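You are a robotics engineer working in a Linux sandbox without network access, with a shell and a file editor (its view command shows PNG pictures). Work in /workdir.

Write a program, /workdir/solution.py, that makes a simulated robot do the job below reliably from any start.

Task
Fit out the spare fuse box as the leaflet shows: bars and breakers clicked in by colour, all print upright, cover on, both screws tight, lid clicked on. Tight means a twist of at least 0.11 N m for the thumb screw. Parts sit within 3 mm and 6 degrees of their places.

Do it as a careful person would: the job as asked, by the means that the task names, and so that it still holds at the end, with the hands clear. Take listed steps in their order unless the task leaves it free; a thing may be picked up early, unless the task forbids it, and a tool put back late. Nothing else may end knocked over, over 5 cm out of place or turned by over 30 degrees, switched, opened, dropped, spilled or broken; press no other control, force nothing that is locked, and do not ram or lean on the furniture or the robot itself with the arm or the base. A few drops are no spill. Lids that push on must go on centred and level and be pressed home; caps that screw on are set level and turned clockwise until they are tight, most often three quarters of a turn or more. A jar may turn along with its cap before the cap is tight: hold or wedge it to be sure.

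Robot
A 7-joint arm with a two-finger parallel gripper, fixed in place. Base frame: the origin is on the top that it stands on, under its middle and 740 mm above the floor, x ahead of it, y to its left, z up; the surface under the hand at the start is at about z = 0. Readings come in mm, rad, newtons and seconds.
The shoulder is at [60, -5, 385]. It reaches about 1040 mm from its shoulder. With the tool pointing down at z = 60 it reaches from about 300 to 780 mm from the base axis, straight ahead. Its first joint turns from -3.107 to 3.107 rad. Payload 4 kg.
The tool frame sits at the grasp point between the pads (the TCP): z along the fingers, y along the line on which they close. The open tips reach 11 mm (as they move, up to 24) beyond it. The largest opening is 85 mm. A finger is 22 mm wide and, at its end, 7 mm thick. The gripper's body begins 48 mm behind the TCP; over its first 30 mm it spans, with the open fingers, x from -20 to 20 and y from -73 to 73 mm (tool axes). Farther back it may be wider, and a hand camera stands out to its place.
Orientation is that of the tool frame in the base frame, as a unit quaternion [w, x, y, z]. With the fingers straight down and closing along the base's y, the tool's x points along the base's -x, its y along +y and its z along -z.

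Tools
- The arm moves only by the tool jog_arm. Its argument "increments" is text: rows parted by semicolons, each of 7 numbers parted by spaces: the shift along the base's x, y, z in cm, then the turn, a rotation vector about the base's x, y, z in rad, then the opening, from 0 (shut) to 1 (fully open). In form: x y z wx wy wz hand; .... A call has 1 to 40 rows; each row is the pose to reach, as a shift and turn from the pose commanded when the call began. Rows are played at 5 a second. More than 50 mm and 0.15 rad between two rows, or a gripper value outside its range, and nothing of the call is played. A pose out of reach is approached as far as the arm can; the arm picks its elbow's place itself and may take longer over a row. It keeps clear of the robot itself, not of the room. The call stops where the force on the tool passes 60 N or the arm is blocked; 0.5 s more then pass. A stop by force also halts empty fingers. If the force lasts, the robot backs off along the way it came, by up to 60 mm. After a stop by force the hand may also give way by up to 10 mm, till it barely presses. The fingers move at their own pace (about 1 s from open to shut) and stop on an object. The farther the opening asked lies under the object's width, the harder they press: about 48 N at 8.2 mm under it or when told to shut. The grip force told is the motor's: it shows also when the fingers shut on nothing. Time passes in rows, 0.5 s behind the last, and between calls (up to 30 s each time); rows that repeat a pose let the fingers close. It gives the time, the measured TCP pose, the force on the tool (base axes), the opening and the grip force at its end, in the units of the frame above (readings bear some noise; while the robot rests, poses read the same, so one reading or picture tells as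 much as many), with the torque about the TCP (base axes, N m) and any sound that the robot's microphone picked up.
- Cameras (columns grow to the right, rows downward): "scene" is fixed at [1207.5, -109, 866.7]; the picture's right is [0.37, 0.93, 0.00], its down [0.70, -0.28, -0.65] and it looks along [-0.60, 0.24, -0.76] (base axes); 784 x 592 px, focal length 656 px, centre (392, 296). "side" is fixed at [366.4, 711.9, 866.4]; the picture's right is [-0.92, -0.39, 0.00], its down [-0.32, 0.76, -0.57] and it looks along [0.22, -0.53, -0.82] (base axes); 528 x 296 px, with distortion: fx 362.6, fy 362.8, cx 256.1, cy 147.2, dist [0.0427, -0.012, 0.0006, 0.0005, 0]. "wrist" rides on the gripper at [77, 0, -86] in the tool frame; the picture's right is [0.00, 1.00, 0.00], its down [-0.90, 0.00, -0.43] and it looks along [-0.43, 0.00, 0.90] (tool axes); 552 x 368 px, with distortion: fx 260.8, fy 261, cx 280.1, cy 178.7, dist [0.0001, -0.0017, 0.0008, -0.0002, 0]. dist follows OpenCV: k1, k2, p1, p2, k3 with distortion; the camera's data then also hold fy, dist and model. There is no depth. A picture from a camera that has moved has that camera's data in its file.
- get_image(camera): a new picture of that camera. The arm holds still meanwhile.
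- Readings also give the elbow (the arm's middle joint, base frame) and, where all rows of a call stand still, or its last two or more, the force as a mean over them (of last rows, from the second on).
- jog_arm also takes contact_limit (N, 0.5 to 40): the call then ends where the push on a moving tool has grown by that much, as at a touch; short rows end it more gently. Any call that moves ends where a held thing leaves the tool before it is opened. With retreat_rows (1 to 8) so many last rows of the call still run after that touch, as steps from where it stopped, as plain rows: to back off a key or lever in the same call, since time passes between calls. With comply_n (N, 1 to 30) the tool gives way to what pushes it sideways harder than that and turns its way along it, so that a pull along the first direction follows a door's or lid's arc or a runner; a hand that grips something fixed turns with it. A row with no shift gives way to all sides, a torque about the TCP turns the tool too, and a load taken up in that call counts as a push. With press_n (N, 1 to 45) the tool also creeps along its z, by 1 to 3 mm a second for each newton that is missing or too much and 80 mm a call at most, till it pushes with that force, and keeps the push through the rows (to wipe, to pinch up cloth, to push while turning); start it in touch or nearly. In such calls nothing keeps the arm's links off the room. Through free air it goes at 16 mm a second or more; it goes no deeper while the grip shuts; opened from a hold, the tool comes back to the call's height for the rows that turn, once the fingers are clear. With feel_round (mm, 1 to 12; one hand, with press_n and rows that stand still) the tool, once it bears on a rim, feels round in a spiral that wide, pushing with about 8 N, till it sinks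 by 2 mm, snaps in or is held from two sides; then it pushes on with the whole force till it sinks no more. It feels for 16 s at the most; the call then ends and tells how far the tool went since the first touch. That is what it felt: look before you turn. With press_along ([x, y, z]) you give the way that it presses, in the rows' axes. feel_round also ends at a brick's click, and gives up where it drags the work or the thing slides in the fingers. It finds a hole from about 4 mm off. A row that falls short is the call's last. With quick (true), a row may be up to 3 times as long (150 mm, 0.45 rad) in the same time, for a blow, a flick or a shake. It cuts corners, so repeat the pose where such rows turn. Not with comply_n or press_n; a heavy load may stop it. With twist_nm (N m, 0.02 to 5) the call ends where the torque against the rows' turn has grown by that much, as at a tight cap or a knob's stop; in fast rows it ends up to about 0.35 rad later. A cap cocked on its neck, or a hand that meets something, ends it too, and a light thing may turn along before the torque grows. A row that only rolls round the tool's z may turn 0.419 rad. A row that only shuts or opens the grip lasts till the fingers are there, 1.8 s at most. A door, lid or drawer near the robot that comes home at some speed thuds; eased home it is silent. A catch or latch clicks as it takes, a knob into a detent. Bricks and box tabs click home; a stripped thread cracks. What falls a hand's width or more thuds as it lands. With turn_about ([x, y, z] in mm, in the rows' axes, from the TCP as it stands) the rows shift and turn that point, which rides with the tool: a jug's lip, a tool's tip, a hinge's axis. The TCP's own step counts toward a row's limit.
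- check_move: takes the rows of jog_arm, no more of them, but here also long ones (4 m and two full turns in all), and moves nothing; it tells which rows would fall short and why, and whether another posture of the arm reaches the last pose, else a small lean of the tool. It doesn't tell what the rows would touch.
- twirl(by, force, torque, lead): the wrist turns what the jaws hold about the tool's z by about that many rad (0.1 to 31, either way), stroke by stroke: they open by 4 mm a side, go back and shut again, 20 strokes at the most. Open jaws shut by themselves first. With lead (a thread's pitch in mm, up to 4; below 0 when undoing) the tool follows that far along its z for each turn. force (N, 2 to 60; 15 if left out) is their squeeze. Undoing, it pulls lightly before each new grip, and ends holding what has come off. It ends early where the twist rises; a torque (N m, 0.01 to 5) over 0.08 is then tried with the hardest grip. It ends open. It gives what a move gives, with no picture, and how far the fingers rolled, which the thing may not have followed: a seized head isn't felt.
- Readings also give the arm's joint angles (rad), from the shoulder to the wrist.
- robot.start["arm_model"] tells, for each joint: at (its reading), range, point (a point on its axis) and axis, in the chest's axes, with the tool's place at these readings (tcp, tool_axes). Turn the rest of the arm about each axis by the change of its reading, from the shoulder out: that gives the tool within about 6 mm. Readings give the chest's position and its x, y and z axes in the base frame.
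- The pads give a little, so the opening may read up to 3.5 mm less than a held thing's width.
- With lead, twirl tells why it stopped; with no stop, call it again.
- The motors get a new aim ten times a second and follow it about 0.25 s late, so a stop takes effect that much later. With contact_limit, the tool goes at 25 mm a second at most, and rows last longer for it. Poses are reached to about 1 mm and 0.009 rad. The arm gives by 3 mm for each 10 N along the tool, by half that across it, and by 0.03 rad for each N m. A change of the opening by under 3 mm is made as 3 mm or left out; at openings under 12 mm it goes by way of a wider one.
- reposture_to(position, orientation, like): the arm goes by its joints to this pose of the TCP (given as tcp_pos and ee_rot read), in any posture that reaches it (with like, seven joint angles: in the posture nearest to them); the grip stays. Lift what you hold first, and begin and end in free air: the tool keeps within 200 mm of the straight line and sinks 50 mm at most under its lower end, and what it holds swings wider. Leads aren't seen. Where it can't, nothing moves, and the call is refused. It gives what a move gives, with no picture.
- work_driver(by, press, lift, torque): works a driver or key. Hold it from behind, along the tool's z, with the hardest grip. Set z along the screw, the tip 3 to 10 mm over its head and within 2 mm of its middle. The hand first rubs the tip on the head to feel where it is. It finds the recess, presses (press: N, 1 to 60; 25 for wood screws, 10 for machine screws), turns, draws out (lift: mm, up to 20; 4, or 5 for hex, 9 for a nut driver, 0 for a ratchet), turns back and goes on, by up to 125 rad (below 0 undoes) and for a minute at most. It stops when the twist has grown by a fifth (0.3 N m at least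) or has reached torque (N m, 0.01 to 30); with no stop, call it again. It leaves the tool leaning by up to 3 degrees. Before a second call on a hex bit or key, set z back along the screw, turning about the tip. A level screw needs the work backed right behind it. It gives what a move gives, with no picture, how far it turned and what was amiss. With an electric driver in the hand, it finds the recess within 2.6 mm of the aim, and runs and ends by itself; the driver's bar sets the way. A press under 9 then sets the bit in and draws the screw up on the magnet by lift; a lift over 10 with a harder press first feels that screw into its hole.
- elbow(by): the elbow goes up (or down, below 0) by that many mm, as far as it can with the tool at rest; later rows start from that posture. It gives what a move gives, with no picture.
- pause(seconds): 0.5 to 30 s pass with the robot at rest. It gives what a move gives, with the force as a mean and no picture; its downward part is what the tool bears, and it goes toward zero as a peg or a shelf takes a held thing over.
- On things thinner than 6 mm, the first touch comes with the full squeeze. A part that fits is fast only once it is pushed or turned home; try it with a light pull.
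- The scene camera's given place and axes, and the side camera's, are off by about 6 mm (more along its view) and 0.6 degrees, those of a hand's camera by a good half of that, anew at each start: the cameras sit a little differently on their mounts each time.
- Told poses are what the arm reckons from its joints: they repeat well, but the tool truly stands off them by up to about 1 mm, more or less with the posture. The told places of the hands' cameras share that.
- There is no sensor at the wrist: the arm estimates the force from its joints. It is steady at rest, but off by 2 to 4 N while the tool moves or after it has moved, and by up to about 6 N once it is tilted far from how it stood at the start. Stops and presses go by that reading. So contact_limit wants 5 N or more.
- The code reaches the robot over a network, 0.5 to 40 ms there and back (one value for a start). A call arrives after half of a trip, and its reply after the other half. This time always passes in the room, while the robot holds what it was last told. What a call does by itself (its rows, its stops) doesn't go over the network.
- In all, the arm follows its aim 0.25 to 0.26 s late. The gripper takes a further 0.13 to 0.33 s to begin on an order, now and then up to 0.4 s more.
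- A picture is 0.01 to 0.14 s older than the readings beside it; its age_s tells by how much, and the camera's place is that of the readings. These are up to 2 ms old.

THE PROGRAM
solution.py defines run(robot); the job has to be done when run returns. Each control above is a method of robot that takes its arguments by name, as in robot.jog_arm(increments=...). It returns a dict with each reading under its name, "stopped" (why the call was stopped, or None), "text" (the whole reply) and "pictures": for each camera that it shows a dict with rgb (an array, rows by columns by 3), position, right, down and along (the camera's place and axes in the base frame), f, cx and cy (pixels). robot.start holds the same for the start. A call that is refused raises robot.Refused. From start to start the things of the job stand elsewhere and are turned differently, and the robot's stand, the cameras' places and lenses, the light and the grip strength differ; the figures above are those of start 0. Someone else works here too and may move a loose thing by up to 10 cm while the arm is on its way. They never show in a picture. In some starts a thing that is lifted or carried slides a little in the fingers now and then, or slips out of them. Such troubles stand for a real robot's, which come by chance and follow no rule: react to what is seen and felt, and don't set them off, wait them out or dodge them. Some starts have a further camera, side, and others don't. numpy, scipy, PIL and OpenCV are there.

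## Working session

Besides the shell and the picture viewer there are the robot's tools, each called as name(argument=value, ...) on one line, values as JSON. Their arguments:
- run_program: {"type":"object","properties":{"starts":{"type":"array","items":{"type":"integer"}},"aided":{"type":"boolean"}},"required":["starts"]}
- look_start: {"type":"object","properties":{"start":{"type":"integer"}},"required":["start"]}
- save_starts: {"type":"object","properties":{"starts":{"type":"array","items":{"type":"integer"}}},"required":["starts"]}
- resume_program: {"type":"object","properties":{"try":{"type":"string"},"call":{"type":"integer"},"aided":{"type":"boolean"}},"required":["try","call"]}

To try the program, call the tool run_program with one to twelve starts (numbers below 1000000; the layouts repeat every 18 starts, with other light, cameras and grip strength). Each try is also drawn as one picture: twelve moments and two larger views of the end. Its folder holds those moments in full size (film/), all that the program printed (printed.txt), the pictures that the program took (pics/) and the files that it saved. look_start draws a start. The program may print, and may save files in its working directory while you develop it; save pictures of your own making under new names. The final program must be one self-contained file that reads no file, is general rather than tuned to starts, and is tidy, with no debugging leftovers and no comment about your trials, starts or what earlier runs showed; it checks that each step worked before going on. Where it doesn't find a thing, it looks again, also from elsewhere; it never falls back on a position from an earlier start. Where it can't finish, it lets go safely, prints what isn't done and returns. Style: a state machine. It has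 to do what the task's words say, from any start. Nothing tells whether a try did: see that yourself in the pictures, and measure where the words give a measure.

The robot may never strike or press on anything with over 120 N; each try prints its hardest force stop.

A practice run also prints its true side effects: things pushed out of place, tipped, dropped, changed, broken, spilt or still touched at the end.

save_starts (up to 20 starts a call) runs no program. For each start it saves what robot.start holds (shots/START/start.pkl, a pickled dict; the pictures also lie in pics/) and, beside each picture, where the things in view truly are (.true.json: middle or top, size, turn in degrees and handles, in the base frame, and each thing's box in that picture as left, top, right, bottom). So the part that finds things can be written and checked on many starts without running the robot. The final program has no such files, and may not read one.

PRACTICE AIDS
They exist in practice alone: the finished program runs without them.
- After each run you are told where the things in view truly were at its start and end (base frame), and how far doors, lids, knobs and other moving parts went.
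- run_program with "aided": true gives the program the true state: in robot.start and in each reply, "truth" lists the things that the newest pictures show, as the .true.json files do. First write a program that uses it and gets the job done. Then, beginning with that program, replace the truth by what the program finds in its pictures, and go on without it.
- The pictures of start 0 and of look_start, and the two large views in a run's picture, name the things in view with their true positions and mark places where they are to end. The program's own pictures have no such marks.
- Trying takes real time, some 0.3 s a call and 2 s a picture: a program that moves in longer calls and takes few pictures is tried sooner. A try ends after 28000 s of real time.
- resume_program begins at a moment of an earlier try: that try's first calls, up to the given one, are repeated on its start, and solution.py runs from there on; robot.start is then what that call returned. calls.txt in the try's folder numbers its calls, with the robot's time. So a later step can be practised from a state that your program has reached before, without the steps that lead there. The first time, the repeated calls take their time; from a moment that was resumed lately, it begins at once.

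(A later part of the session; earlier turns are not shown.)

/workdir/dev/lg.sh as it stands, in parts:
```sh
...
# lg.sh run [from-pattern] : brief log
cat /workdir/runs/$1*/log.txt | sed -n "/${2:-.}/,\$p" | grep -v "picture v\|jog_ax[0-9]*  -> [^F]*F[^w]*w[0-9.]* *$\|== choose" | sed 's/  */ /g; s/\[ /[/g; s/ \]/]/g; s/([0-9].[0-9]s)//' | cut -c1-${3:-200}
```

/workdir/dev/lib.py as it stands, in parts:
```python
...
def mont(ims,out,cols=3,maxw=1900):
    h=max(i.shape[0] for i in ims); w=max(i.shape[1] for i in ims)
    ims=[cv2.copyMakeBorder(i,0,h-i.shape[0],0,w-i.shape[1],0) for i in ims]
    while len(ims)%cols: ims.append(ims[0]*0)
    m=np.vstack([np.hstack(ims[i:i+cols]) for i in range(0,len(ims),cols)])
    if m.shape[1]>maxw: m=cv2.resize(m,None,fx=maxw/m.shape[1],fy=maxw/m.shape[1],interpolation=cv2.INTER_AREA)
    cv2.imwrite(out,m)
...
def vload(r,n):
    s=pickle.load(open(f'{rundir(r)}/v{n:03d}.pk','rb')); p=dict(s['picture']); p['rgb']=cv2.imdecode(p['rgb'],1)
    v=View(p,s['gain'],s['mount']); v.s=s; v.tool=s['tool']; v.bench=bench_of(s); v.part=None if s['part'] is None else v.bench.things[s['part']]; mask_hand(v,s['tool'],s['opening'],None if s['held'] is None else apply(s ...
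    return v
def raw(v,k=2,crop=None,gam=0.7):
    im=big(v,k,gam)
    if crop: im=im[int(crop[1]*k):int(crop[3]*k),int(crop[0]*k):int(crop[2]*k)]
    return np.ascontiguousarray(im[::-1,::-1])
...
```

```bash
cd /workdir; f=runs/030_start45/log.txt; a=$(grep -n "== locate lid" $f | head -1 | cut -d: -f1); sed -n "${a},\$p" $f | grep -v "refit\|elbow" | sed 's/  */ /g; s/\[ /[/g; s/ \]/]/g; s/([0-9].[0-9]s)//' | cut -c1-210 | head -105
```

```text
== locate lid #695 t=1191 real=1600
 #696 t=1197 jog_ax12 -> [777.6 -294.7 147.9] F[-2.6 0.2 1.2] w29.6 
 #697 picture v074
 #698 t=1201 jog_ax17 -> [788.8 -212. 135.1] F[1.8 0.8 1.1] w29.6 
 #699 picture v075
 find lid True [824.3 -278.7 9.9] rpy [0. -0. 106.1] moved [-0.83 1.15 -0.21] 0.1deg 
 glance False 
== reach lid #699 t=1201 real=1608
 plan None 
== shove lid #699 t=1201 real=1610
 #700 t=1209 jog_ax18 -> [848.8 -283.6 124.9] F[-0.2 0.5 1.2] w0.0 
 #701 picture v076
 track lid True moved [0.18 -0.28 -0.01] 0.1deg TRUE [-72.8 -33.2 72.5] err [0.3 0.8 0.6] tilt 0/0 
 #702 t=1214 jog_ax8 conta=7.0 -> [878.8 -309.7 43.8] F[-0.1 2.3 1.7] w0.0 
 #703 t=1217 jog_ax19 conta=7.0 -> [842.4 -289.8 42.7] F[-0.8 -0.9 2.] w0.0 stopped in row 16: the force on the tool changed by as much 
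 #704 t=1218 jog_ax2 -> [847. -292.2 43.5] F[-0.9 -0.2 1.9] w0.0 
 #705 t=1220 jog_ax6 -> [818.9 -265.5 124.6] F[-0.3 -0.2 1.] w0.0 
== locate lid #705 t=1220 real=1633
 #706 t=1221 jog_ax4 -> [745.3 -264.5 148.9] F[0. -1.5 1.7] w0.0 
 #707 picture v077
 #708 t=1226 jog_ax18 -> [775.3 -223.3 150.3] F[1. 0. 0.3] w0.0 
 #709 picture v078
 find lid True [803.8 -274.5 9.9] rpy [0. 0. 101.] moved [8.35 -11.57 0.04] 4.9deg 
 glance False 
== reach lid #709 t=1226 real=1640
 plan None 
== shove lid #709 t=1226 real=1641
 #710 t=1233 jog_ax22 -> [832.5 -320.7 126.2] F[-0.3 -0.9 0.9] w0.0 
 #711 picture v079
 track lid True moved [0. 0. 0.] 0.0deg TRUE [-100.9 -25.1 59.8] err [1.5 -0.5 1.1] tilt 0/0 
 #712 t=1237 jog_ax7 conta=7.0 -> [861.6 -336.6 42.5] F[-0.8 0.5 1.8] w0.0 
 #713 t=1240 jog_ax19 conta=7.0 -> [841.6 -316.6 42.1] F[-1.3 0.6 0.7] w0.0 stopped in row 12: the force on the tool changed by as much 
 #714 t=1241 jog_ax2 -> [845.6 -320.2 41.9] F[-1.2 0.3 0.5] w0.0 
 #715 t=1243 jog_ax6 -> [817.8 -303.2 126.7] F[-0.3 0.4 2.7] w0.0 
== locate lid #715 t=1243 real=1662
 #716 t=1244 jog_ax4 -> [744.2 -235.9 148.2] F[1.2 -1.9 1.3] w0.0 
 #717 picture v080
 #718 t=1249 jog_ax22 -> [766.5 -219.3 150.1] F[0.3 -0.9 1.] w0.0 
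 #719 picture v081
 find lid True [799. -272.6 10.] rpy [-0. -0. 99.3] moved [11. -14.11 0.05] 1.8deg 
 glance False 
== reach lid #719 t=1249 real=1671
 plan None 
== shove lid #719 t=1249 real=1671
 #720 t=1257 jog_ax22 -> [842.5 -243.7 120.] F[-0.2 2.1 2.3] w0.0 
 #721 picture v082
 track lid True moved [0. 0. 0.] 0.0deg TRUE [-90.9 10. 67.2] err [1.6 -0.7 1.2] tilt 0/0 
 #722 t=1261 jog_ax8 conta=7.0 -> [847.5 -291.2 41.7] F[0.3 0.3 2.5] w0.0 
 #723 t=1265 jog_ax18 conta=7.0 -> [804.8 -265.3 43.] F[1.4 -0.3 4.] w0.0 
 #724 t=1266 jog_ax2 -> [808.5 -267.5 42.6] F[0.6 0.3 1.2] w0.0 
 #725 t=1268 jog_ax6 -> [801.8 -221.6 119.4] F[0.3 1.7 2.2] w0.0 
== locate lid #725 t=1268 real=1696
 #727 t=1272 jog_ax7 -> [746.4 -244.6 156.5] F[-0.2 1.8 -0.3] w0.0 
 #728 picture v083
 #729 t=1277 jog_ax20 -> [754.4 -208.4 149.6] F[1.1 0.5 1.6] w0.0 
 #730 picture v084
 find lid True [768.5 -267.4 10.1] rpy [-0. -0. 94.7] moved [4.32 -14.94 0.16] 4.5deg 
 glance False 
== reach lid #730 t=1277 real=1707
 plan final=True w=60.0 tool [4.9 0. 23.3] rpy [180. 22.5 0.] lean 22>22 goal [618. 21.5 78.5] rpy [0. 0. -44.9] 
 #732 t=1281 jog_ax3 -> [765.3 -235.8 119.] F[0.4 -0.3 2.3] w59.5 
== approach lid #732 t=1281 real=1710
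 #733 picture v085
 track lid True moved [-0.01 -0.03 -0.1] 0.0deg TRUE [8.7 0.6 103.5] err [-0.4 0.5 0.2] tilt 0/0 
 #734 t=1284 jog_ax5 conta=7.0 -> [767.4 -252.1 66.9] F[0.5 2.1 2.2] w70.7 
 #735 picture v086
 track lid True moved [-0.11 -0.21 -0.07] 0.1deg TRUE [4.3 -0.7 49.] err [-0.6 0.3 0.3] tilt 0/0 
 #736 t=1286 jog_ax4 conta=7.0 -> [767.6 -262.8 33.3] F[-0.5 2.2 0.9] w70.7 
 #737 picture v087
 track lid True moved [-0.03 -0.1 0.14] 0.0deg TRUE [1.2 0. 13.9] err [-0.7 0.3 0.2] tilt 0/0 
== grasp lid #737 t=1286 real=1717
 #738 t=1288 jog_ax1 -> [767.7 -262.6 33.7] F[-0.4 2. 1.6] w59.8 
 #739 t=1290 jog_ax8 -> [768.3 -262.6 93.] F[2.4 0.4 0.4] w59.8 
 #740 picture v088
 in_hand TRUE [1.3 -0.6 14.6] err [-1.1 0.6 -0.1] tilt 0/0 0.36 n118 intool moved [-0.37 -0.05 0.4] 0.4deg inbox [-310.9 99. 59.5] rpy [0.4 0. -40.1] 
== bring lid #740 t=1290 real=1724
 #741 t=1296 jog_ax23 -> [621.9 17.7 146.9] F[1.1 1.2 -1.6] w59.8 
 #742 picture v089
 in_hand TRUE [5.1 -0.5 23.8] err [3.2 1. 5.5] tilt 1/7 SLID 0.43 n118 intool moved [8.83 0.62 14.66] 6.6deg inbox [-3.1 1. 96.8] rpy [-1.4 -6.6 -179.4] 
 track cover True moved [0. 0. 0.] 0.0deg TRUE [26.7 -1.9 85.2] err [2.3 1.1 -0.9] tilt 0/0 
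 #743 t=1297 jog_ax2 conta=7.0 -> [622.8 16.2 138.4] F[-1.7 0.2 0.1] w59.8 
 #744 picture v090
 in_hand TRUE [4.9 -0.3 24.1] err [3. 0.8 5.2] tilt 7/0 0.44 n118 intool moved [-0.34 -0.02 -0.01] 0.2deg inbox [0.2 0.3 89.] rpy [0.1 -0.1 -179.7] 
 track cover True moved [0. 0. 0.] 0.0deg TRUE [30.9 -0.1 74.9] err [2.2 1. -1.2] tilt 0/0 
== seat lid #744 t=1297 real=1735
 #745 t=1298 jog_ax2 -> [622.9 16.9 135.6] F[-2.1 0.1 1.2] w59.8 
 #746 t=1301 jog_ax12 conta=7.0 -> [623.9 16.3 117.5] F[-0.4 -1. 5.6] w59.8 
 #747 picture v091
 in_hand TRUE [5.3 0.5 23.9] err [5.6 1.5 7.1] tilt 5/4 SLID 0.46 n116 intool moved [3.23 1.57 1.4] 4.1deg inbox [-3.2 1.1 65.] rpy [-0.4 -4.2 -178.6] 
== press lid #747 t=1301 real=1742
 #748 t=1302 jog_ax3 -> [624. 16.2 117.5] F[-0.9 -1.1 4.1] w59.8 
 #749 t=1304 jog_ax3 -> [624.1 16.2 114.9] F[-0.6 0.6 5.] w59.8 
 #750 t=1305 jog_ax3 -> [624.3 16.2 114.5] F[-2.9 0.1 9.9] w59.8 
 #751 t=1306 jog_ax3 -> [624.3 16.1 114.6] F[0.4 0.1 12.9] w59.8 
 #752 t=1307 jog_ax3 -> [624.4 16.1 114.5] F[-1.4 0.2 17.6] w59.8 
 #753 t=1308 jog_ax3 -> [624.4 16.1 114.4] F[-1.6 -0.4 22.] w59.8 
 #754 t=1309 jog_ax3 -> [624.5 16.2 114.1] F[-1.7 -1.1 26.6] w59.8 
 #755 t=1310 jog_ax3 -> [624.4 16.1 113.9] F[-1.5 -0.5 30.5] w59.8 
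 #756 t=1312 jog_ax3 -> [624.4 16.1 113.8] F[-2.9 -1.4 35.6] w59.8 
 #757 t=1313 jog_ax3 -> [624.5 15.9 113.4] F[-3. -1.9 39.5] w59.8 
 #758 t=1314 jog_ax3 -> [624.4 16.1 111.5] F[-1.9 -1.7 40.8] w60.5 
 #759 t=1315 jog_ax3 -> [624.4 16.1 111.] F[-0.4 -1.1 43.3] w60.5 
 #760 t=1316 jog_ax3 -> [623.9 16.4 104.5] F[3.4 0.1 37.4] w60.5 
 #761 t=1318 jog_ax6 -> [624. 16.1 104.7] F[-2. 0.2 4.8] w60.5 
 #762 t=1319 jog_ax1 -> [623.9 16.1 104.5] F[-1.4 0. 0.3] w70.0 
```

```bash
cd /workdir; export OMP_NUM_THREADS=1 OPENBLAS_NUM_THREADS=1; grep -c "== poke" runs/02[6-9]*/log.txt | grep -v ":0"; f=runs/030_start45/log.txt; a=$(grep -n "#762 t" $f | cut -d: -f1); sed -n "${a},\$p" $f | grep  "picture\|find lid\|refit lid\|TROUB" | head -14 | cut -c1-120; cat > /tmp/t.py <<'EOF'
exec(open('/workdir/dev/lib.py').read())
ims=[]
for n in (88,89,90,91,92,93):
    v=vload('030',n); ims.append(raw(v,1.7,None,0.8))
mont(ims,'/workdir/v/o.png',2)
EOF
python3 /tmp/t.py
```

```text
!! TROUBLE lid it did not click 
   #783 picture v092
   #785 picture v093
   refit lid x2 0.29 n155 moved [-5.68  5.64  0.04] 4.3deg (0.1s)
   find lid False [619.9  18.4  62.2] rpy [  0.1  -4.3 -43.1] moved [0. 0. 0.] 0.0deg (0.2s)
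!! TROUBLE lid it is not where it was 
   #788 picture v094
   #790 picture v095
   #793 picture v096
   #795 picture v097
   find lid False None  (0.1s)
   #797 picture v098
   #799 picture v099
   find lid False None  (0.0s)
```

View /workdir/v/o.png

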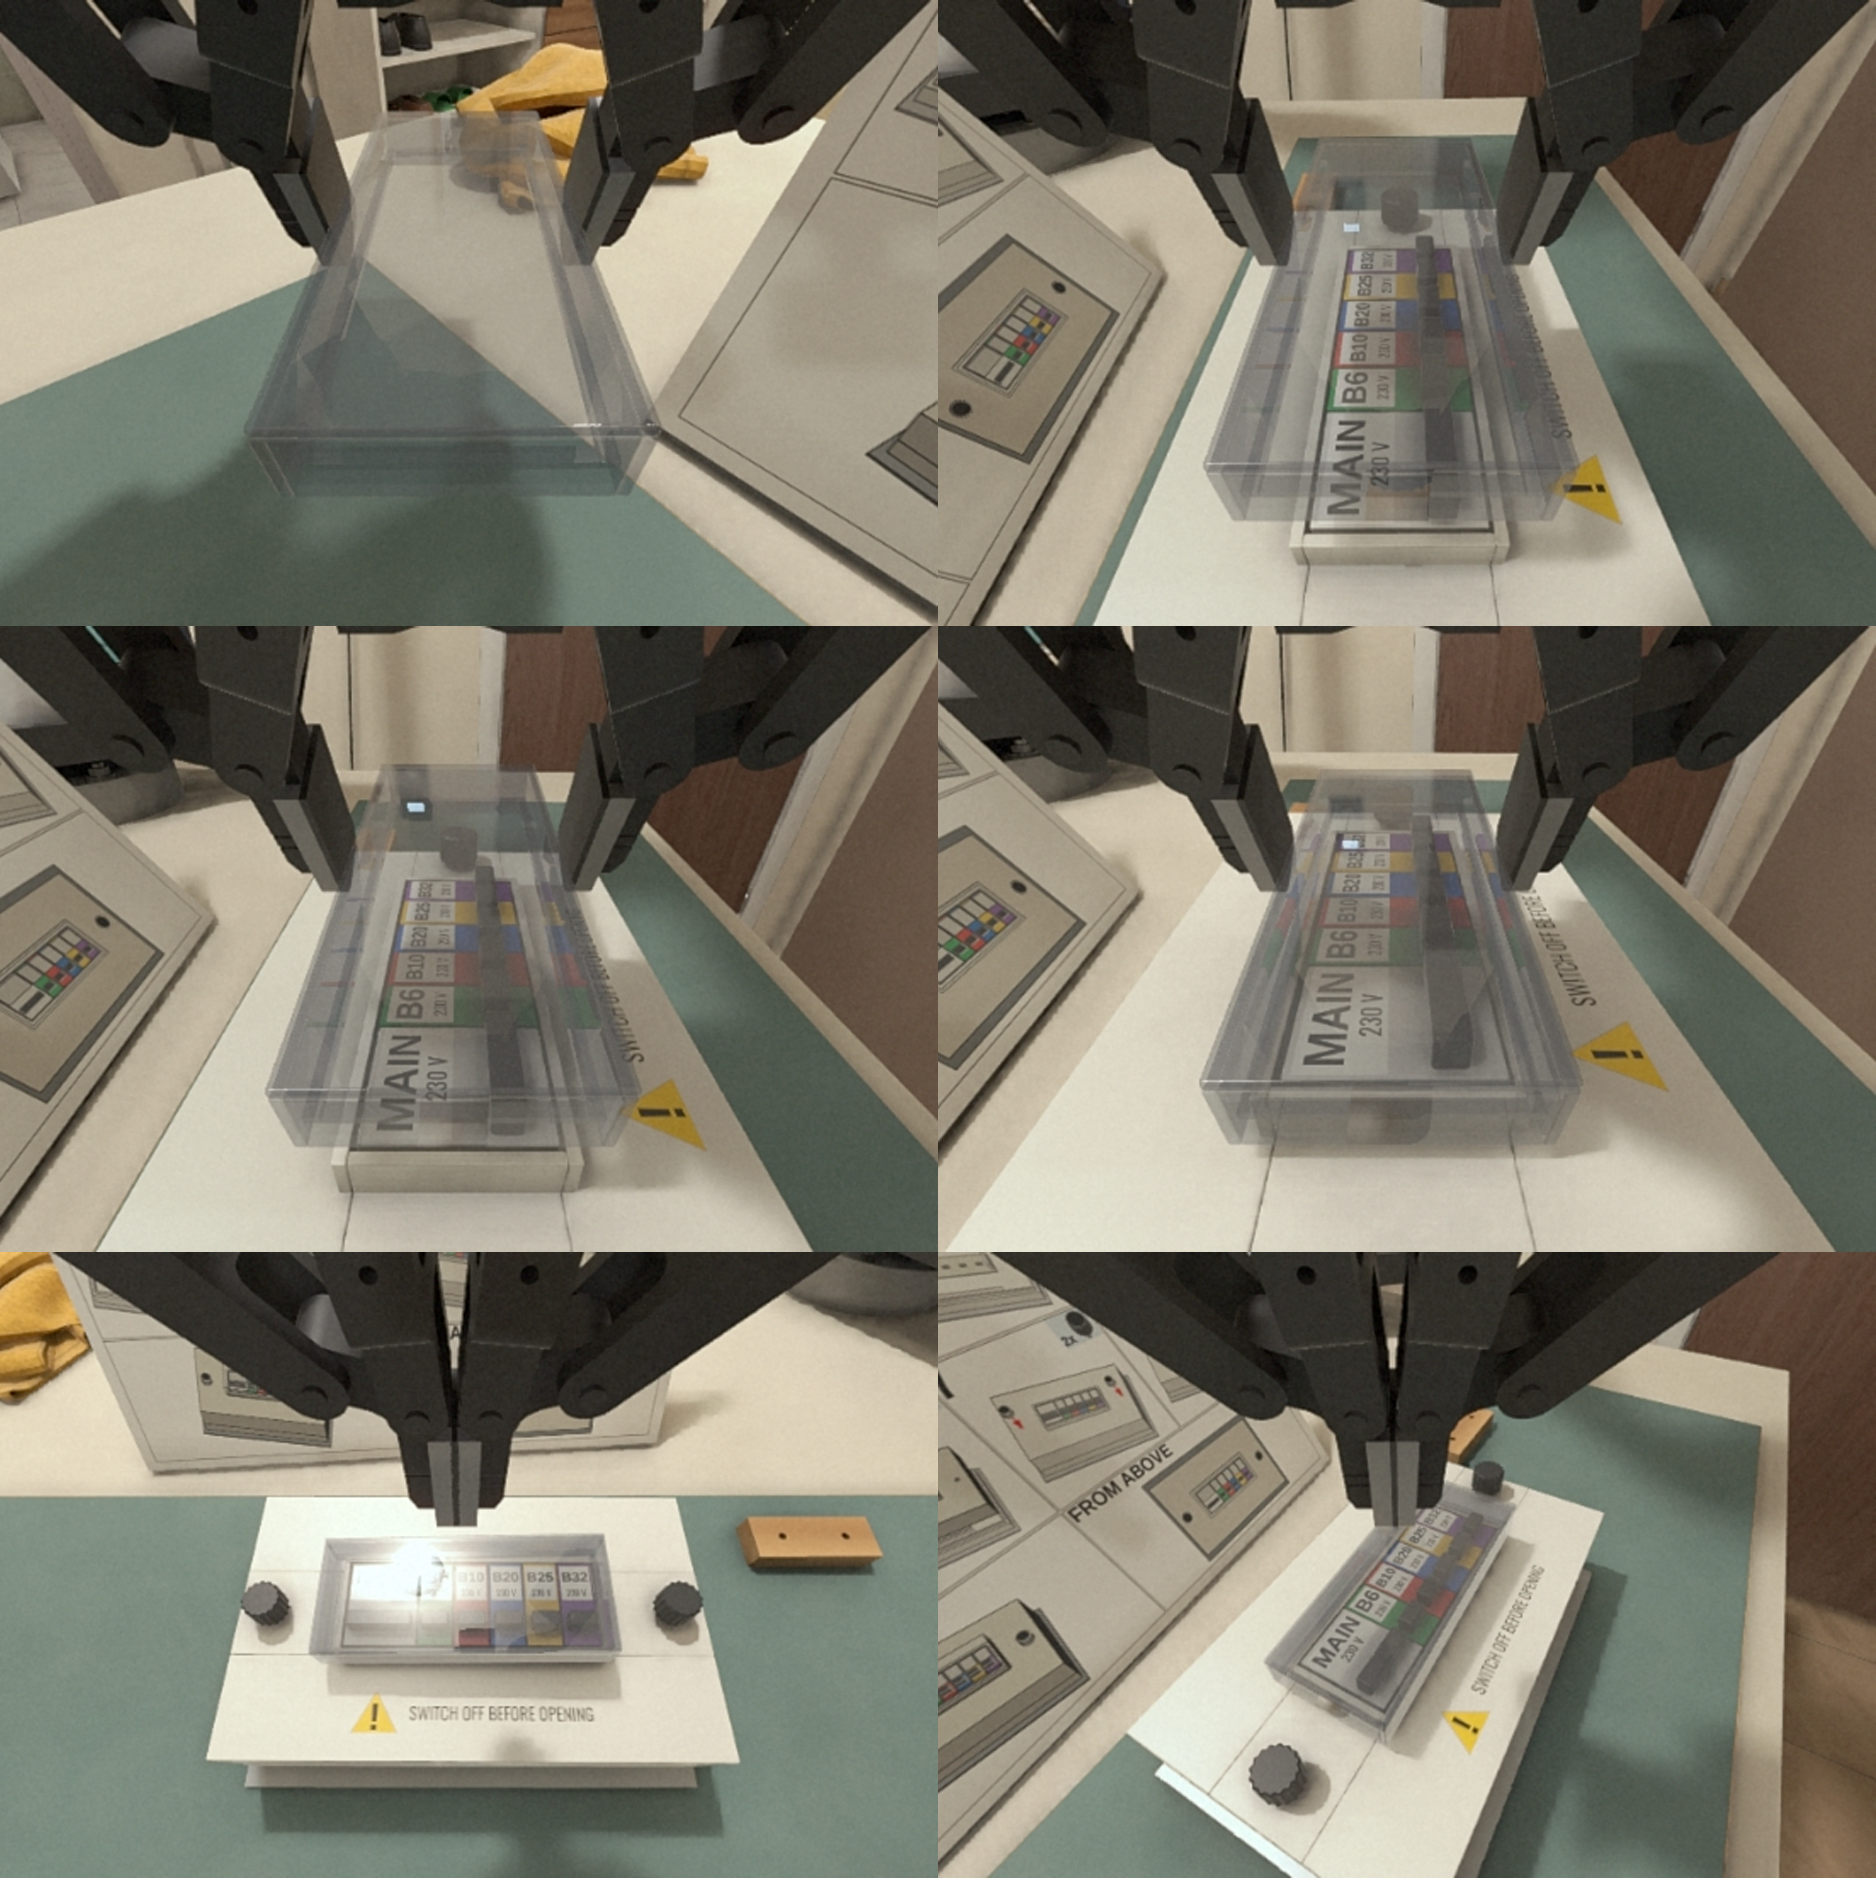

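```bash
cd /workdir; ls; wc -l src/*.py
```

```text
__pycache__
dev
pics
runs
shots
solution.py
src
start0
tools_list.py
v
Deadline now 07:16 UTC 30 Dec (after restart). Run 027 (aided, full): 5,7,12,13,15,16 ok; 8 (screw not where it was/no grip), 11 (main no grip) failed
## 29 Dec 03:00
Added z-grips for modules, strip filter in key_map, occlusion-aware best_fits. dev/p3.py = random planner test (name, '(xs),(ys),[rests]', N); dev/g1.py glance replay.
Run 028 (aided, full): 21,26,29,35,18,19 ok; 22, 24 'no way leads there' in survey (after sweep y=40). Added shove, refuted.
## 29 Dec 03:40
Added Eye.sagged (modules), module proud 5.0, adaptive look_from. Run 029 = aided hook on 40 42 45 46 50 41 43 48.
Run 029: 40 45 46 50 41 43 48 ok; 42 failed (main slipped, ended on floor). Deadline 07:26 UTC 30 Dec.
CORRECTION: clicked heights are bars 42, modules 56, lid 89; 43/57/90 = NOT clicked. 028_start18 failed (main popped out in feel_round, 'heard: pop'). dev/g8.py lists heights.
   113 src/10_geom.py
   164 src/20_shapes.py
   115 src/25_parts.py
   273 src/30_view.py
   216 src/35_search.py
   126 src/40_hand.py
   192 src/50_arm.py
    98 src/60_bench.py
   300 src/65_plan.py
   134 src/70_eye.py
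   543 src/80_job.py
  2274 total
```

```bash
cd /workdir; cat src/80_job.py
```

```text
# ----------------------------------------------------------------------------
# The job, as a state machine
# ----------------------------------------------------------------------------

TOUCH = 7.0             # N by which the force grows where a guarded move meets something
MOST_PUSH = 50.0        # N
SQUEEZE = 10.0          # mm under a thing's width that give the full grip
DRAG = 10.0             # mm by which the loose box may go along while a part feels for its place
TWIST = 0.17            # N m, with a margin over what counts as tight
PITCH = 0.7
SCREW_TURN = SCREW_RISE / PITCH * 2 * np.pi
MOST_SETBACKS = 10      # for one part
MOST_PICKS = 60         # in all


class Trouble(Exception):
    """A step didn't work out. retry: the state to go on with, if the usual recovery isn't needed."""

    def __init__(self, reason, retry=None):
        super().__init__(reason)
        self.retry = retry


class Job:
    """Each state is a method that does one step, checks it and returns the next state."""

    def __init__(self, robot):
        self.arm, self.bench = Arm(robot), Bench()
        self.eye = Eye(self.arm, self.bench)
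        self.planner = Planner(self.bench, self.arm.kinematics)
        self.part = self.bench.box      # the thing that is being worked on
        self.views = []                 # those that have shown it where it now lies
        self.plan = None
        self.held = None                # its pose in the tool while it is in the hand
        self.gripped = None             # that pose as it was when the fingers shut, or after the last slide
        self.picks = 0
        self.turned = {screw.name: 0.0 for screw in self.bench.screws}
        self.tight = set()

    def run(self, state):
        while state is not None:
            try:
                state = state()
            except Exception as trouble:      # a refused call or anything unforeseen is a setback like any other
                state = self.after(trouble, state)

    def after(self, trouble, state):
        """The state that follows a setback."""
        print(f'{self.part.name}: {trouble}')
        self.part.setbacks += 1
        if state in (self.give_up, self.release):
            return self.release if state == self.give_up else self.report
        if self.part.setbacks > MOST_SETBACKS or self.picks > MOST_PICKS:
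            return self.give_up
        if self.bench.leaflet is None:
            return self.find_board
        return getattr(trouble, 'retry', None) or self.recover

    # Moves that the states share

    def load(self):
        """The bulk of the hand with what it holds."""
        sets = [hand_boxes(round(max(self.arm.opening, self.arm.asked)))]
        return joined(sets + ([] if self.held is None else [boxes_of(self.part.shape.hulls, self.held)]))

    def obstacles(self):
        return self.bench.obstacles(None if self.held is None else self.part)

    def carry(self):
        """Lets the held part follow the hand, if it is still in it."""
        if self.held is not None:
            self.part.pose = self.arm.tool @ self.held
            if not self.arm.holds(self.plan.width):
                raise Trouble('it has left the fingers')

    def route(self, target, onward=()):
        self.arm.lift_elbow()
        return self.planner.route(self.arm.tool, self.arm.joints, target, self.load(), self.obstacles(), onward)

    def follow(self, path):
        arrived = self.arm.play(path + path[-1:])
        self.carry()
        if not arrived or gap(self.arm.tool, path[-1])[0] > 8:
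            raise Trouble('the arm was held up')

    def travel(self, target, onward=()):
        """Goes round all obstacles to a pose; if need be, by way of a new posture high over the board."""
        arm = self.arm
        path = self.route(target, onward)
        if path is None:
            hub = arm.kinematics.hub(arm.tool, self.bench.board[:3, 3])
            self.follow(self.route(hub) or line(arm.tool, pose(arm.tool[:3, :3], hub[:3, 3])))
            arm.repose(arm.kinematics.hub(target, self.bench.board[:3, 3]))
            path = self.route(target, onward)
        if path is None:
            raise Trouble('no way leads there')
        self.follow(path)

    def step_to(self, target, step=15.0, **options):
        """A short straight move. False if it was stopped."""
        arrived = self.arm.move(target, step, **options)
        self.carry()
        return arrived

    def rise(self, height):
        self.arm.play([shift(z=min(way, height)) @ self.arm.tool for way in (3, 8, 16, 28, 45, 70, 100)] + [shift(z=height) @ self.arm.tool])
        self.carry()

    def back_off(self, distance):
        self.arm.play([backed(self.arm.tool, min(way, distance)) for way in (8, 20, 40, 65, STANDOFF, STANDOFF)])

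    def let_go(self):
        """Opens the fingers and backs away."""
        self.arm.set_fingers(opening_for(self.plan.width))
        self.held = None
        self.back_off(STANDOFF)

    def push(self):
        """Presses straight down, giving way to the sides, till something clicks; then takes the load off."""
        arm = self.arm
        arm.nudge((0, 0, 1))
        aim, zero, top = arm.tool[:3, 3], arm.force, arm.tool[2, 3]
        inward = -unit(aim * [1, 1, 0])
        while not arm.clicked and arm.force[2] - zero[2] < MOST_PUSH and arm.tool[2, 3] > top - 9:
            bearing = arm.force[2] - zero[2] > 3
            offset = 0.2 * (arm.force - zero) * [1, 1, 0] * bearing + 0.8 * inward * bearing - 3 * Z
            aim = aim + offset
            if not arm.nudge(offset):
                aim = arm.tool[:3, 3]
                break
        arm.nudge(arm.tool[:3, 3] - aim)
        self.carry()

    def fingertip_on(self, part):
        """The pose of the shut hand in which it touches a part's knob once that part is home."""
        goal = self.bench.box.pose @ part.place
        point = apply(goal, part.kind.knob) + tip_reach(0) * Z
        return max((pose(tool_rotation(yaw_of(goal) + side), point) for side in (np.pi / 2, -np.pi / 2)),
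                   key=lambda tool: self.arm.kinematics.ease(tool)[0])

    def prod(self, tool):
        """Presses down with the shut fingers at a pose, and rises again. True if something clicked."""
        self.arm.asked, self.arm.clicked = 0, False
        self.travel(shift(z=30) @ tool, [tool])
        if self.step_to(shift(z=8) @ tool, contact_limit=TOUCH):
            self.step_to(shift(z=-3) @ tool, 2, contact_limit=TOUCH)
            self.push()
        self.rise(80)
        return self.arm.clicked

    # Looks that the states share

    def look(self):
        return self.eye.look(None if self.held is None else self.part)

    def look_from(self, point, distance, heading, pitch):
        """Looks at a point along a heading, so far below the level, or as nearly so as the arm can."""
        camera = self.eye.camera
        wish = np.array([heading, np.pi / 2 - pitch - angle_between(camera[:3, 2], Z)])
        changes = grid(np.arange(-60, 61, 10) * DEG, np.arange(-15, 31, 5) * DEG)
        rot = np.array([tool_rotation(*wish + change) for change in changes])
        tools = poses(rot, point - rot @ (camera[:3, 3] + distance * camera[:3, 2]))
        cost = np.linalg.norm(changes, axis=1) + 3 * np.maximum(0.25 - self.arm.kinematics.ease(tools), 0)
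        cost += (clearance(self.load(), tools, self.obstacles()) < 20) + whims(self.part, len(tools))
        self.travel(tools[cost.argmin()])
        return self.look()

    def look_round(self, point, distance, count):
        """Views of a point from several sides."""
        views = []
        for _ in range(count):
            target = self.planner.viewpoint(self.part, point, distance, self.arm.tool, self.eye.camera, self.load(),
                                            self.obstacles(), [view.eye for view in views])
            if target is not None:
                self.travel(target)
                views.append(self.look())
        return views

    def look_for(self, thing):
        """Looks closely at where a thing is thought to be. False if it doesn't show near there."""
        self.views = self.look_round(thing.middle, 150 + 1.15 * thing.shape.radius, 3 if thing.kind is SCREW else 2)
        return self.eye.find(thing, self.views, self.bench.places(thing.middle, 130))

    def sweep(self):
        """Views from above that cover the board."""
        board = self.bench.board
        stops = [apply(board, (x, 40, 0)) for x in (270, 90, -90, -250)]
        if np.linalg.norm(stops[0] - self.arm.tool[:3, 3]) > np.linalg.norm(stops[-1] - self.arm.tool[:3, 3]):
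            stops.reverse()
        return [self.look_from(stop, 370, yaw_of(board) + np.pi / 2, 88 * DEG) for stop in stops]

    def scour(self, thing):
        """Looks for a missing thing from nearer by, all over the board and beside it."""
        stops = [(x, 150) for x in (400, 200, -300)] + [(x, -70) for x in (-380, -190, 0, 190, 380)]
        for x, y in stops:
            point = apply(self.bench.board, (x, y, 10))
            if self.eye.find(thing, self.look_round(point, 260, 2), self.bench.places(point, 250)):
                return True
        return False

    def look_at_held(self):
        """Takes a picture and finds how the part sits between the pads; None if it doesn't show there."""
        self.part.pose = self.arm.tool @ self.gripped
        view = self.look()
        result, slid = self.eye.in_hand(self.part, view)
        if result.score < IN_SIGHT:
            return None
        self.part.pose, self.held = result.pose, inverse(self.arm.tool) @ result.pose
        if slid:
            self.gripped = self.held
        return view

    def goal(self):
        """The part's pose in its place, turned as it is planned to arrive."""
        goals = self.bench.box.pose @ self.part.place @ self.part.kind.spins
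        return min(goals, key=lambda goal: gap(goal, self.plan.goal)[1])

    def lined_up(self, offset, most_shift, most_angle):
        """Whether the part is over its place, shifted by an offset, and turned as it should be."""
        miss, angle = self.part.kind.misfit(self.part.pose, self.bench.over(self.goal(), offset))
        return np.linalg.norm(miss[:2]) < most_shift and angle < most_angle

    def look_at_both(self):
        """Brings the poses of the held part and of the box up to date."""
        view = self.look_at_held()
        if view is None:
            raise Trouble('it does not show in the hand')
        if not self.eye.track(self.bench.anchor, view):
            raise Trouble('the box is not where it was', self.find_box)
        tool = self.goal() @ inverse(self.held)
        if clearance(hand_boxes(self.plan.width), tool, self.obstacles())[0] < -1:
            raise Trouble('it has slid too far in the fingers')

    # States: getting to know the bench

    def find_board(self):
        arm, bench = self.arm, self.bench
        self.follow(line(arm.tool, raised(arm.tool, 390)))
        for swing_by in (0.6, -1.2, 0.6):
            bench.board = find_board([self.eye.picture('scene')])
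            if bench.board is not None:
                return self.find_leaflet
            self.follow(line(arm.tool, turn(Z, swing_by) @ arm.tool))
        raise Trouble('its board does not show')

    def find_leaflet(self):
        """The leaflet stands tall beside the board; the arm keeps high till it knows where."""
        bench = self.bench
        heading = yaw_of(bench.board) + np.pi / 2
        self.arm.repose(pose(tool_rotation(heading), apply(bench.board, (0, -40, 390))))
        self.eye.balance([self.look()])
        views = []
        for x in (0, 120, -120):
            views.append(self.look_from(apply(bench.board, (x, 230, 140)), 330, heading, 40 * DEG))
            result = find_leaflet(views, bench.board)
            if result.score > IN_SIGHT:
                bench.leaflet = result.pose
                return self.survey
        raise Trouble('its leaflet does not show')

    def survey(self):
        bench, eye = self.bench, self.eye
        views = eye.balance(self.sweep())
        if not eye.find(bench.anchor, views, bench.places()) and not self.scour(bench.anchor):
            raise Trouble('the box does not show')
        if not eye.calibrated:
            heading, middle = yaw_of(bench.board) + np.pi / 2, apply(bench.box.pose, (0, 0, 10))
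            views += [self.look_from(middle, 260, heading + side, pitch * DEG)
                      for side, pitch in ((np.pi / 2, 65), (0, 70), (-np.pi / 2, 75))]
            eye.mount, bench.box.pose = calibrate(BOX.shape, bench.box.pose, views, eye.mount)
            bench.board = fit(BOARD, bench.board, views[:4], (), (20, 20, 0.01, 1e-4, 1e-4, 0.05), (16, 8, 4, 2)).pose
            eye.calibrated = True
        for thing in [bench.cover, *bench.modules[::-1], *bench.bars, bench.holder, *bench.screws, bench.lid]:
            if not thing.fitted:
                eye.find(thing, views, bench.places())
        return self.choose

    def choose(self):
        """Takes up the leaflet's next step."""
        if self.arm.popped:
            return self.reseat
        for step in self.bench.steps:
            left = [part for part in step if not part.fitted]
            loose = [part for part in step if part.kind is SCREW and part.name not in self.tight]
            if left or loose:
                self.part = min(left or loose, key=lambda part: part.setbacks)
                return self.locate if left else self.tighten
        return self.finish

    # States: picking up

    def locate(self):
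        part = self.part
        if part.pose is None and not self.scour(part):
            raise Trouble('it does not show')
        if not self.look_for(part):
            self.eye.refuted.append((part.kind, part.middle))
            part.pose = None
            raise Trouble('it is not where it was')
        self.eye.glance(self.views, part)
        return self.reach

    def reach(self):
        arm, part = self.arm, self.part
        self.picks += 1
        if self.picks > MOST_PICKS:
            raise Trouble('it has been tried too often')
        self.plan = self.planner.plan(part)
        if self.plan is None:
            return self.shove
        arm.asked = opening_for(self.plan.width)
        grip = part.pose @ self.plan.tool
        self.travel(backed(grip, STANDOFF), [grip])
        return self.approach

    def shove(self):
        """Pushes a part that is too far off or too hemmed in for any grip."""
        arm, part = self.arm, self.part
        stroke = self.planner.shove(part)
        if stroke is None:
            raise Trouble('no grip can be had')
        start, stop = stroke
        arm.asked = 0
        self.travel(backed(start, STANDOFF), [start])
        if not self.eye.track(part, self.look(), self.views):
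            raise Trouble('it is not where it was', self.locate)
        if self.step_to(start, contact_limit=TOUCH):
            self.step_to(stop, 3, contact_limit=TOUCH)
            part.pose = shift(*(arm.tool[:3, 3] - start[:3, 3]) * [0.8, 0.8, 0]) @ part.pose
            arm.move(shift(*5 * unit(start[:3, 3] - stop[:3, 3])) @ arm.tool)
        self.back_off(STANDOFF)
        return self.locate

    def approach(self):
        """Comes to the grip in stages, and looks after each whether the part is still there."""
        part, plan = self.part, self.plan
        for distance in (STANDOFF, 35, 0):
            free = distance == STANDOFF or self.step_to(backed(part.pose @ plan.tool, distance), contact_limit=TOUCH)
            self.views.append(self.look())
            if not (free and self.eye.track(part, self.views[-1], self.views[:-1])):
                self.back_off(STANDOFF - distance)
                raise Trouble('it is not where it was' if free else 'the hand met something', self.locate)
        return self.grasp

    def grasp(self):
        arm, part, plan = self.arm, self.part, self.plan
        self.held = self.gripped = centred(inverse(arm.tool) @ part.pose, plan.tool)
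        arm.set_fingers(max(0, plan.width - SQUEEZE))
        if not arm.holds(plan.width):
            self.let_go()
            raise Trouble('the fingers did not shut on it', self.locate)
        self.rise(60)
        if self.look_at_held() is None:
            raise Trouble('it does not show in the hand')
        return self.bring if plan.final else self.set_down

    def set_down(self):
        goal = self.plan.goal
        tool = goal @ inverse(self.held)
        self.travel(shift(z=70) @ tool, [tool])
        if self.eye.glance([self.look_at_held() or self.look()], self.part):
            raise Trouble('something has been moved near its spot')
        tool = goal @ inverse(self.held)
        if self.step_to(shift(z=8) @ tool, contact_limit=TOUCH):
            self.step_to(shift(z=-20) @ tool, 1.5, contact_limit=5)
        if self.arm.tool[2, 3] > tool[2, 3] + 12:
            raise Trouble('it met something over its spot')
        self.let_go()
        self.part.pose = goal
        return self.locate

    # States: fitting

    def bring(self):
        """Takes the part to just over its place, and looks at both at each halt."""
        first, *halts = self.part.approach
        tool = self.goal() @ inverse(self.held)
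        self.travel(self.bench.over(tool, first), [tool])
        self.look_at_both()
        for offset in halts + halts[-1:] * 2:
            if not self.step_to(self.bench.over(self.goal(), offset) @ inverse(self.held), contact_limit=TOUCH):
                self.rise(50)
                raise Trouble('it met something over its place', self.bring)
            self.look_at_both()
            if offset == halts[-1] and self.lined_up(offset, 2.0, 4 * DEG):
                return self.seat
        raise Trouble('it does not line up with its place')

    def find_box(self):
        self.rise(60)
        if not self.look_for(self.bench.anchor):
            raise Trouble('the box does not show')
        return self.bring

    def seat(self):
        """Lowers the part till it bears; where it lands on an edge, feels round for the way in."""
        arm, part, bench = self.arm, self.part, self.bench
        arm.clicked = False
        tool = self.goal() @ inverse(self.held)
        self.step_to(bench.over(tool, (0, 0, part.approach[-1][2] - 1.5)), 5)
        self.step_to(bench.over(tool, (0, 0, -4)), 2, contact_limit=TOUCH)
        if part in bench.bars + bench.modules and part.proud < arm.tool[2, 3] - tool[2, 3] < part.proud + 4:
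            self.push()     # it may only have slid out of the fingers a little, unseen
        if not arm.clicked and arm.tool[2, 3] - tool[2, 3] > part.proud:
            arm.play([arm.tool] * 5, press_n=8, feel_round=4, press_along=[0, 0, -1])
            self.carry()
        sunk = arm.tool[2, 3] - tool[2, 3] <= part.proud
        if not (arm.clicked or sunk and self.look_at_held() and self.lined_up((0, 0, 0), 4 if part.kind.knob else DRAG, 12 * DEG)):
            self.rise(60)
            raise Trouble('it does not go into its place', self.bring if part.setbacks % 2 == 0 else None)
        return self.press

    def press(self):
        """Clicks the part in with the grip that the hand has on it, and lets go."""
        arm, part = self.arm, self.part
        if part.kind.knob is not None and not arm.clicked:
            self.push()
        elif arm.force[2] > 3:
            arm.nudge((0, 0, 2))
        self.let_go()
        if part.kind.knob is None:
            return self.check
        return self.note if arm.clicked else self.poke

    def poke(self):
        """Clicks the part in with the shut fingers."""
        if not self.prod(self.fingertip_on(self.part)):
            raise Trouble('it did not click', self.locate)
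        return self.note

    def reseat(self):
        """A catch has let go, and the sound doesn't tell which: presses again on every clicked part that lies open."""
        print('A part has sprung out of its catch.')
        for part in self.bench.parts:
            if part.fitted and part.kind.knob is not None:
                tool = self.fingertip_on(part)
                if clearance(hand_boxes(0), shift(z=3) @ tool, self.obstacles())[0] > 0:
                    self.prod(tool)
        self.arm.popped = False
        return self.choose

    def check(self):
        """Looks whether a part that doesn't click has stayed in its place."""
        part, goal = self.part, self.goal()
        part.pose = goal
        found = self.look_for(part)
        miss, angle = part.kind.misfit(part.pose, goal)
        if not found or np.linalg.norm(miss[:2]) > DRAG or not -6 < miss[2] < 3 or angle > (6 if part.kind.turns else 15) * DEG:
            raise Trouble('it has not stayed in its place', self.locate)
        return self.note

    def note(self):
        self.part.fitted = True
        self.bench.put(self.bench.anchor, self.bench.anchor.pose)
        return self.choose

    def tighten(self):
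        """Twirls the screw down till the twist no longer moves it."""
        arm, screw = self.arm, self.part
        sunk = min(SCREW_RISE, self.turned[screw.name] / SCREW_TURN * SCREW_RISE)
        arm.asked = 32
        for height in (60, 0):
            point = apply(screw.pose, (0, 0, 17.5 + tip_reach(19) - sunk))
            tool = pose(tool_rotation(np.arctan2(point[1], point[0]) + np.pi), point)
            if height:
                self.travel(shift(z=height) @ tool, [tool])
                if not self.eye.track(self.bench.anchor, self.look()):
                    raise Trouble('the box is not where it was')
            elif not self.step_to(tool, contact_limit=TOUCH):
                raise Trouble('the hand met something')
        firm = False
        while not firm and self.turned[screw.name] < 2 * SCREW_TURN:
            reply = arm.call('twirl', by=31, torque=TWIST, lead=PITCH)
            rolled = float(reply['fingers rolled'])
            self.turned[screw.name] += rolled
            if reply['stopped'] and 'torque asked' not in reply['stopped']:
                arm.asked = arm.opening
                raise Trouble(reply['stopped'])
            firm = bool(reply['stopped']) and rolled < 0.5
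        arm.asked = 32
        self.rise(80)
        if not firm:
            self.turned[screw.name], screw.fitted = 0.0, False
            raise Trouble('its thread has not taken', self.locate)
        if self.turned[screw.name] < 0.6 * SCREW_TURN:
            raise Trouble('it binds before it is down', self.tighten)
        self.tight.add(screw.name)
        return self.choose

    # States: setbacks and the end

    def plan_aside(self):
        plan = self.planner.lay_aside(self.part, self.arm.tool, self.plan.width)
        if plan is None:
            raise Trouble('there is no room to set it down', self.bring if self.plan.final else self.set_down)
        self.plan = plan
        self.held = self.gripped = inverse(plan.tool)

    def recover(self):
        """Frees the hand and looks the bench over anew."""
        arm, part = self.arm, self.part
        if self.held is not None and arm.holds(self.plan.width):
            self.rise(60)
            self.eye.glance(self.look_round(self.plan.goal[:3, 3], 330, 2), part)
            self.look_at_held()
            self.plan_aside()
            return self.set_down
        if self.held is not None:
            self.held = part.pose = None
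            arm.set_fingers(opening_for(self.plan.width))
        self.back_off(STANDOFF)
        return self.survey

    def give_up(self):
        """Sets what the hand holds down on a free spot."""
        if self.held is not None:
            self.plan_aside()
            self.set_down()
        return self.release

    def release(self):
        """Lowers what the hand still holds till it bears on something, lets go and stands clear."""
        if self.held is not None:
            self.arm.move(shift(z=-apply(self.part.pose, self.part.shape.corners)[:, 2].min()) @ self.arm.tool, 5, contact_limit=TOUCH)
            self.let_go()
        self.back_off(STANDOFF)
        return self.report

    def finish(self):
        self.rise(100)
        return self.report

    def report(self):
        undone = [f'{part.name} not fitted' for part in self.bench.parts if not part.fitted]
        undone += [f'{screw.name} not tight' for screw in self.bench.screws if screw.name not in self.tight]
        print('Not done: ' + ', '.join(undone) if undone else 'The fuse box is fitted out.')


def run(robot):
    job = Job(robot)
    job.run(job.find_board)
```

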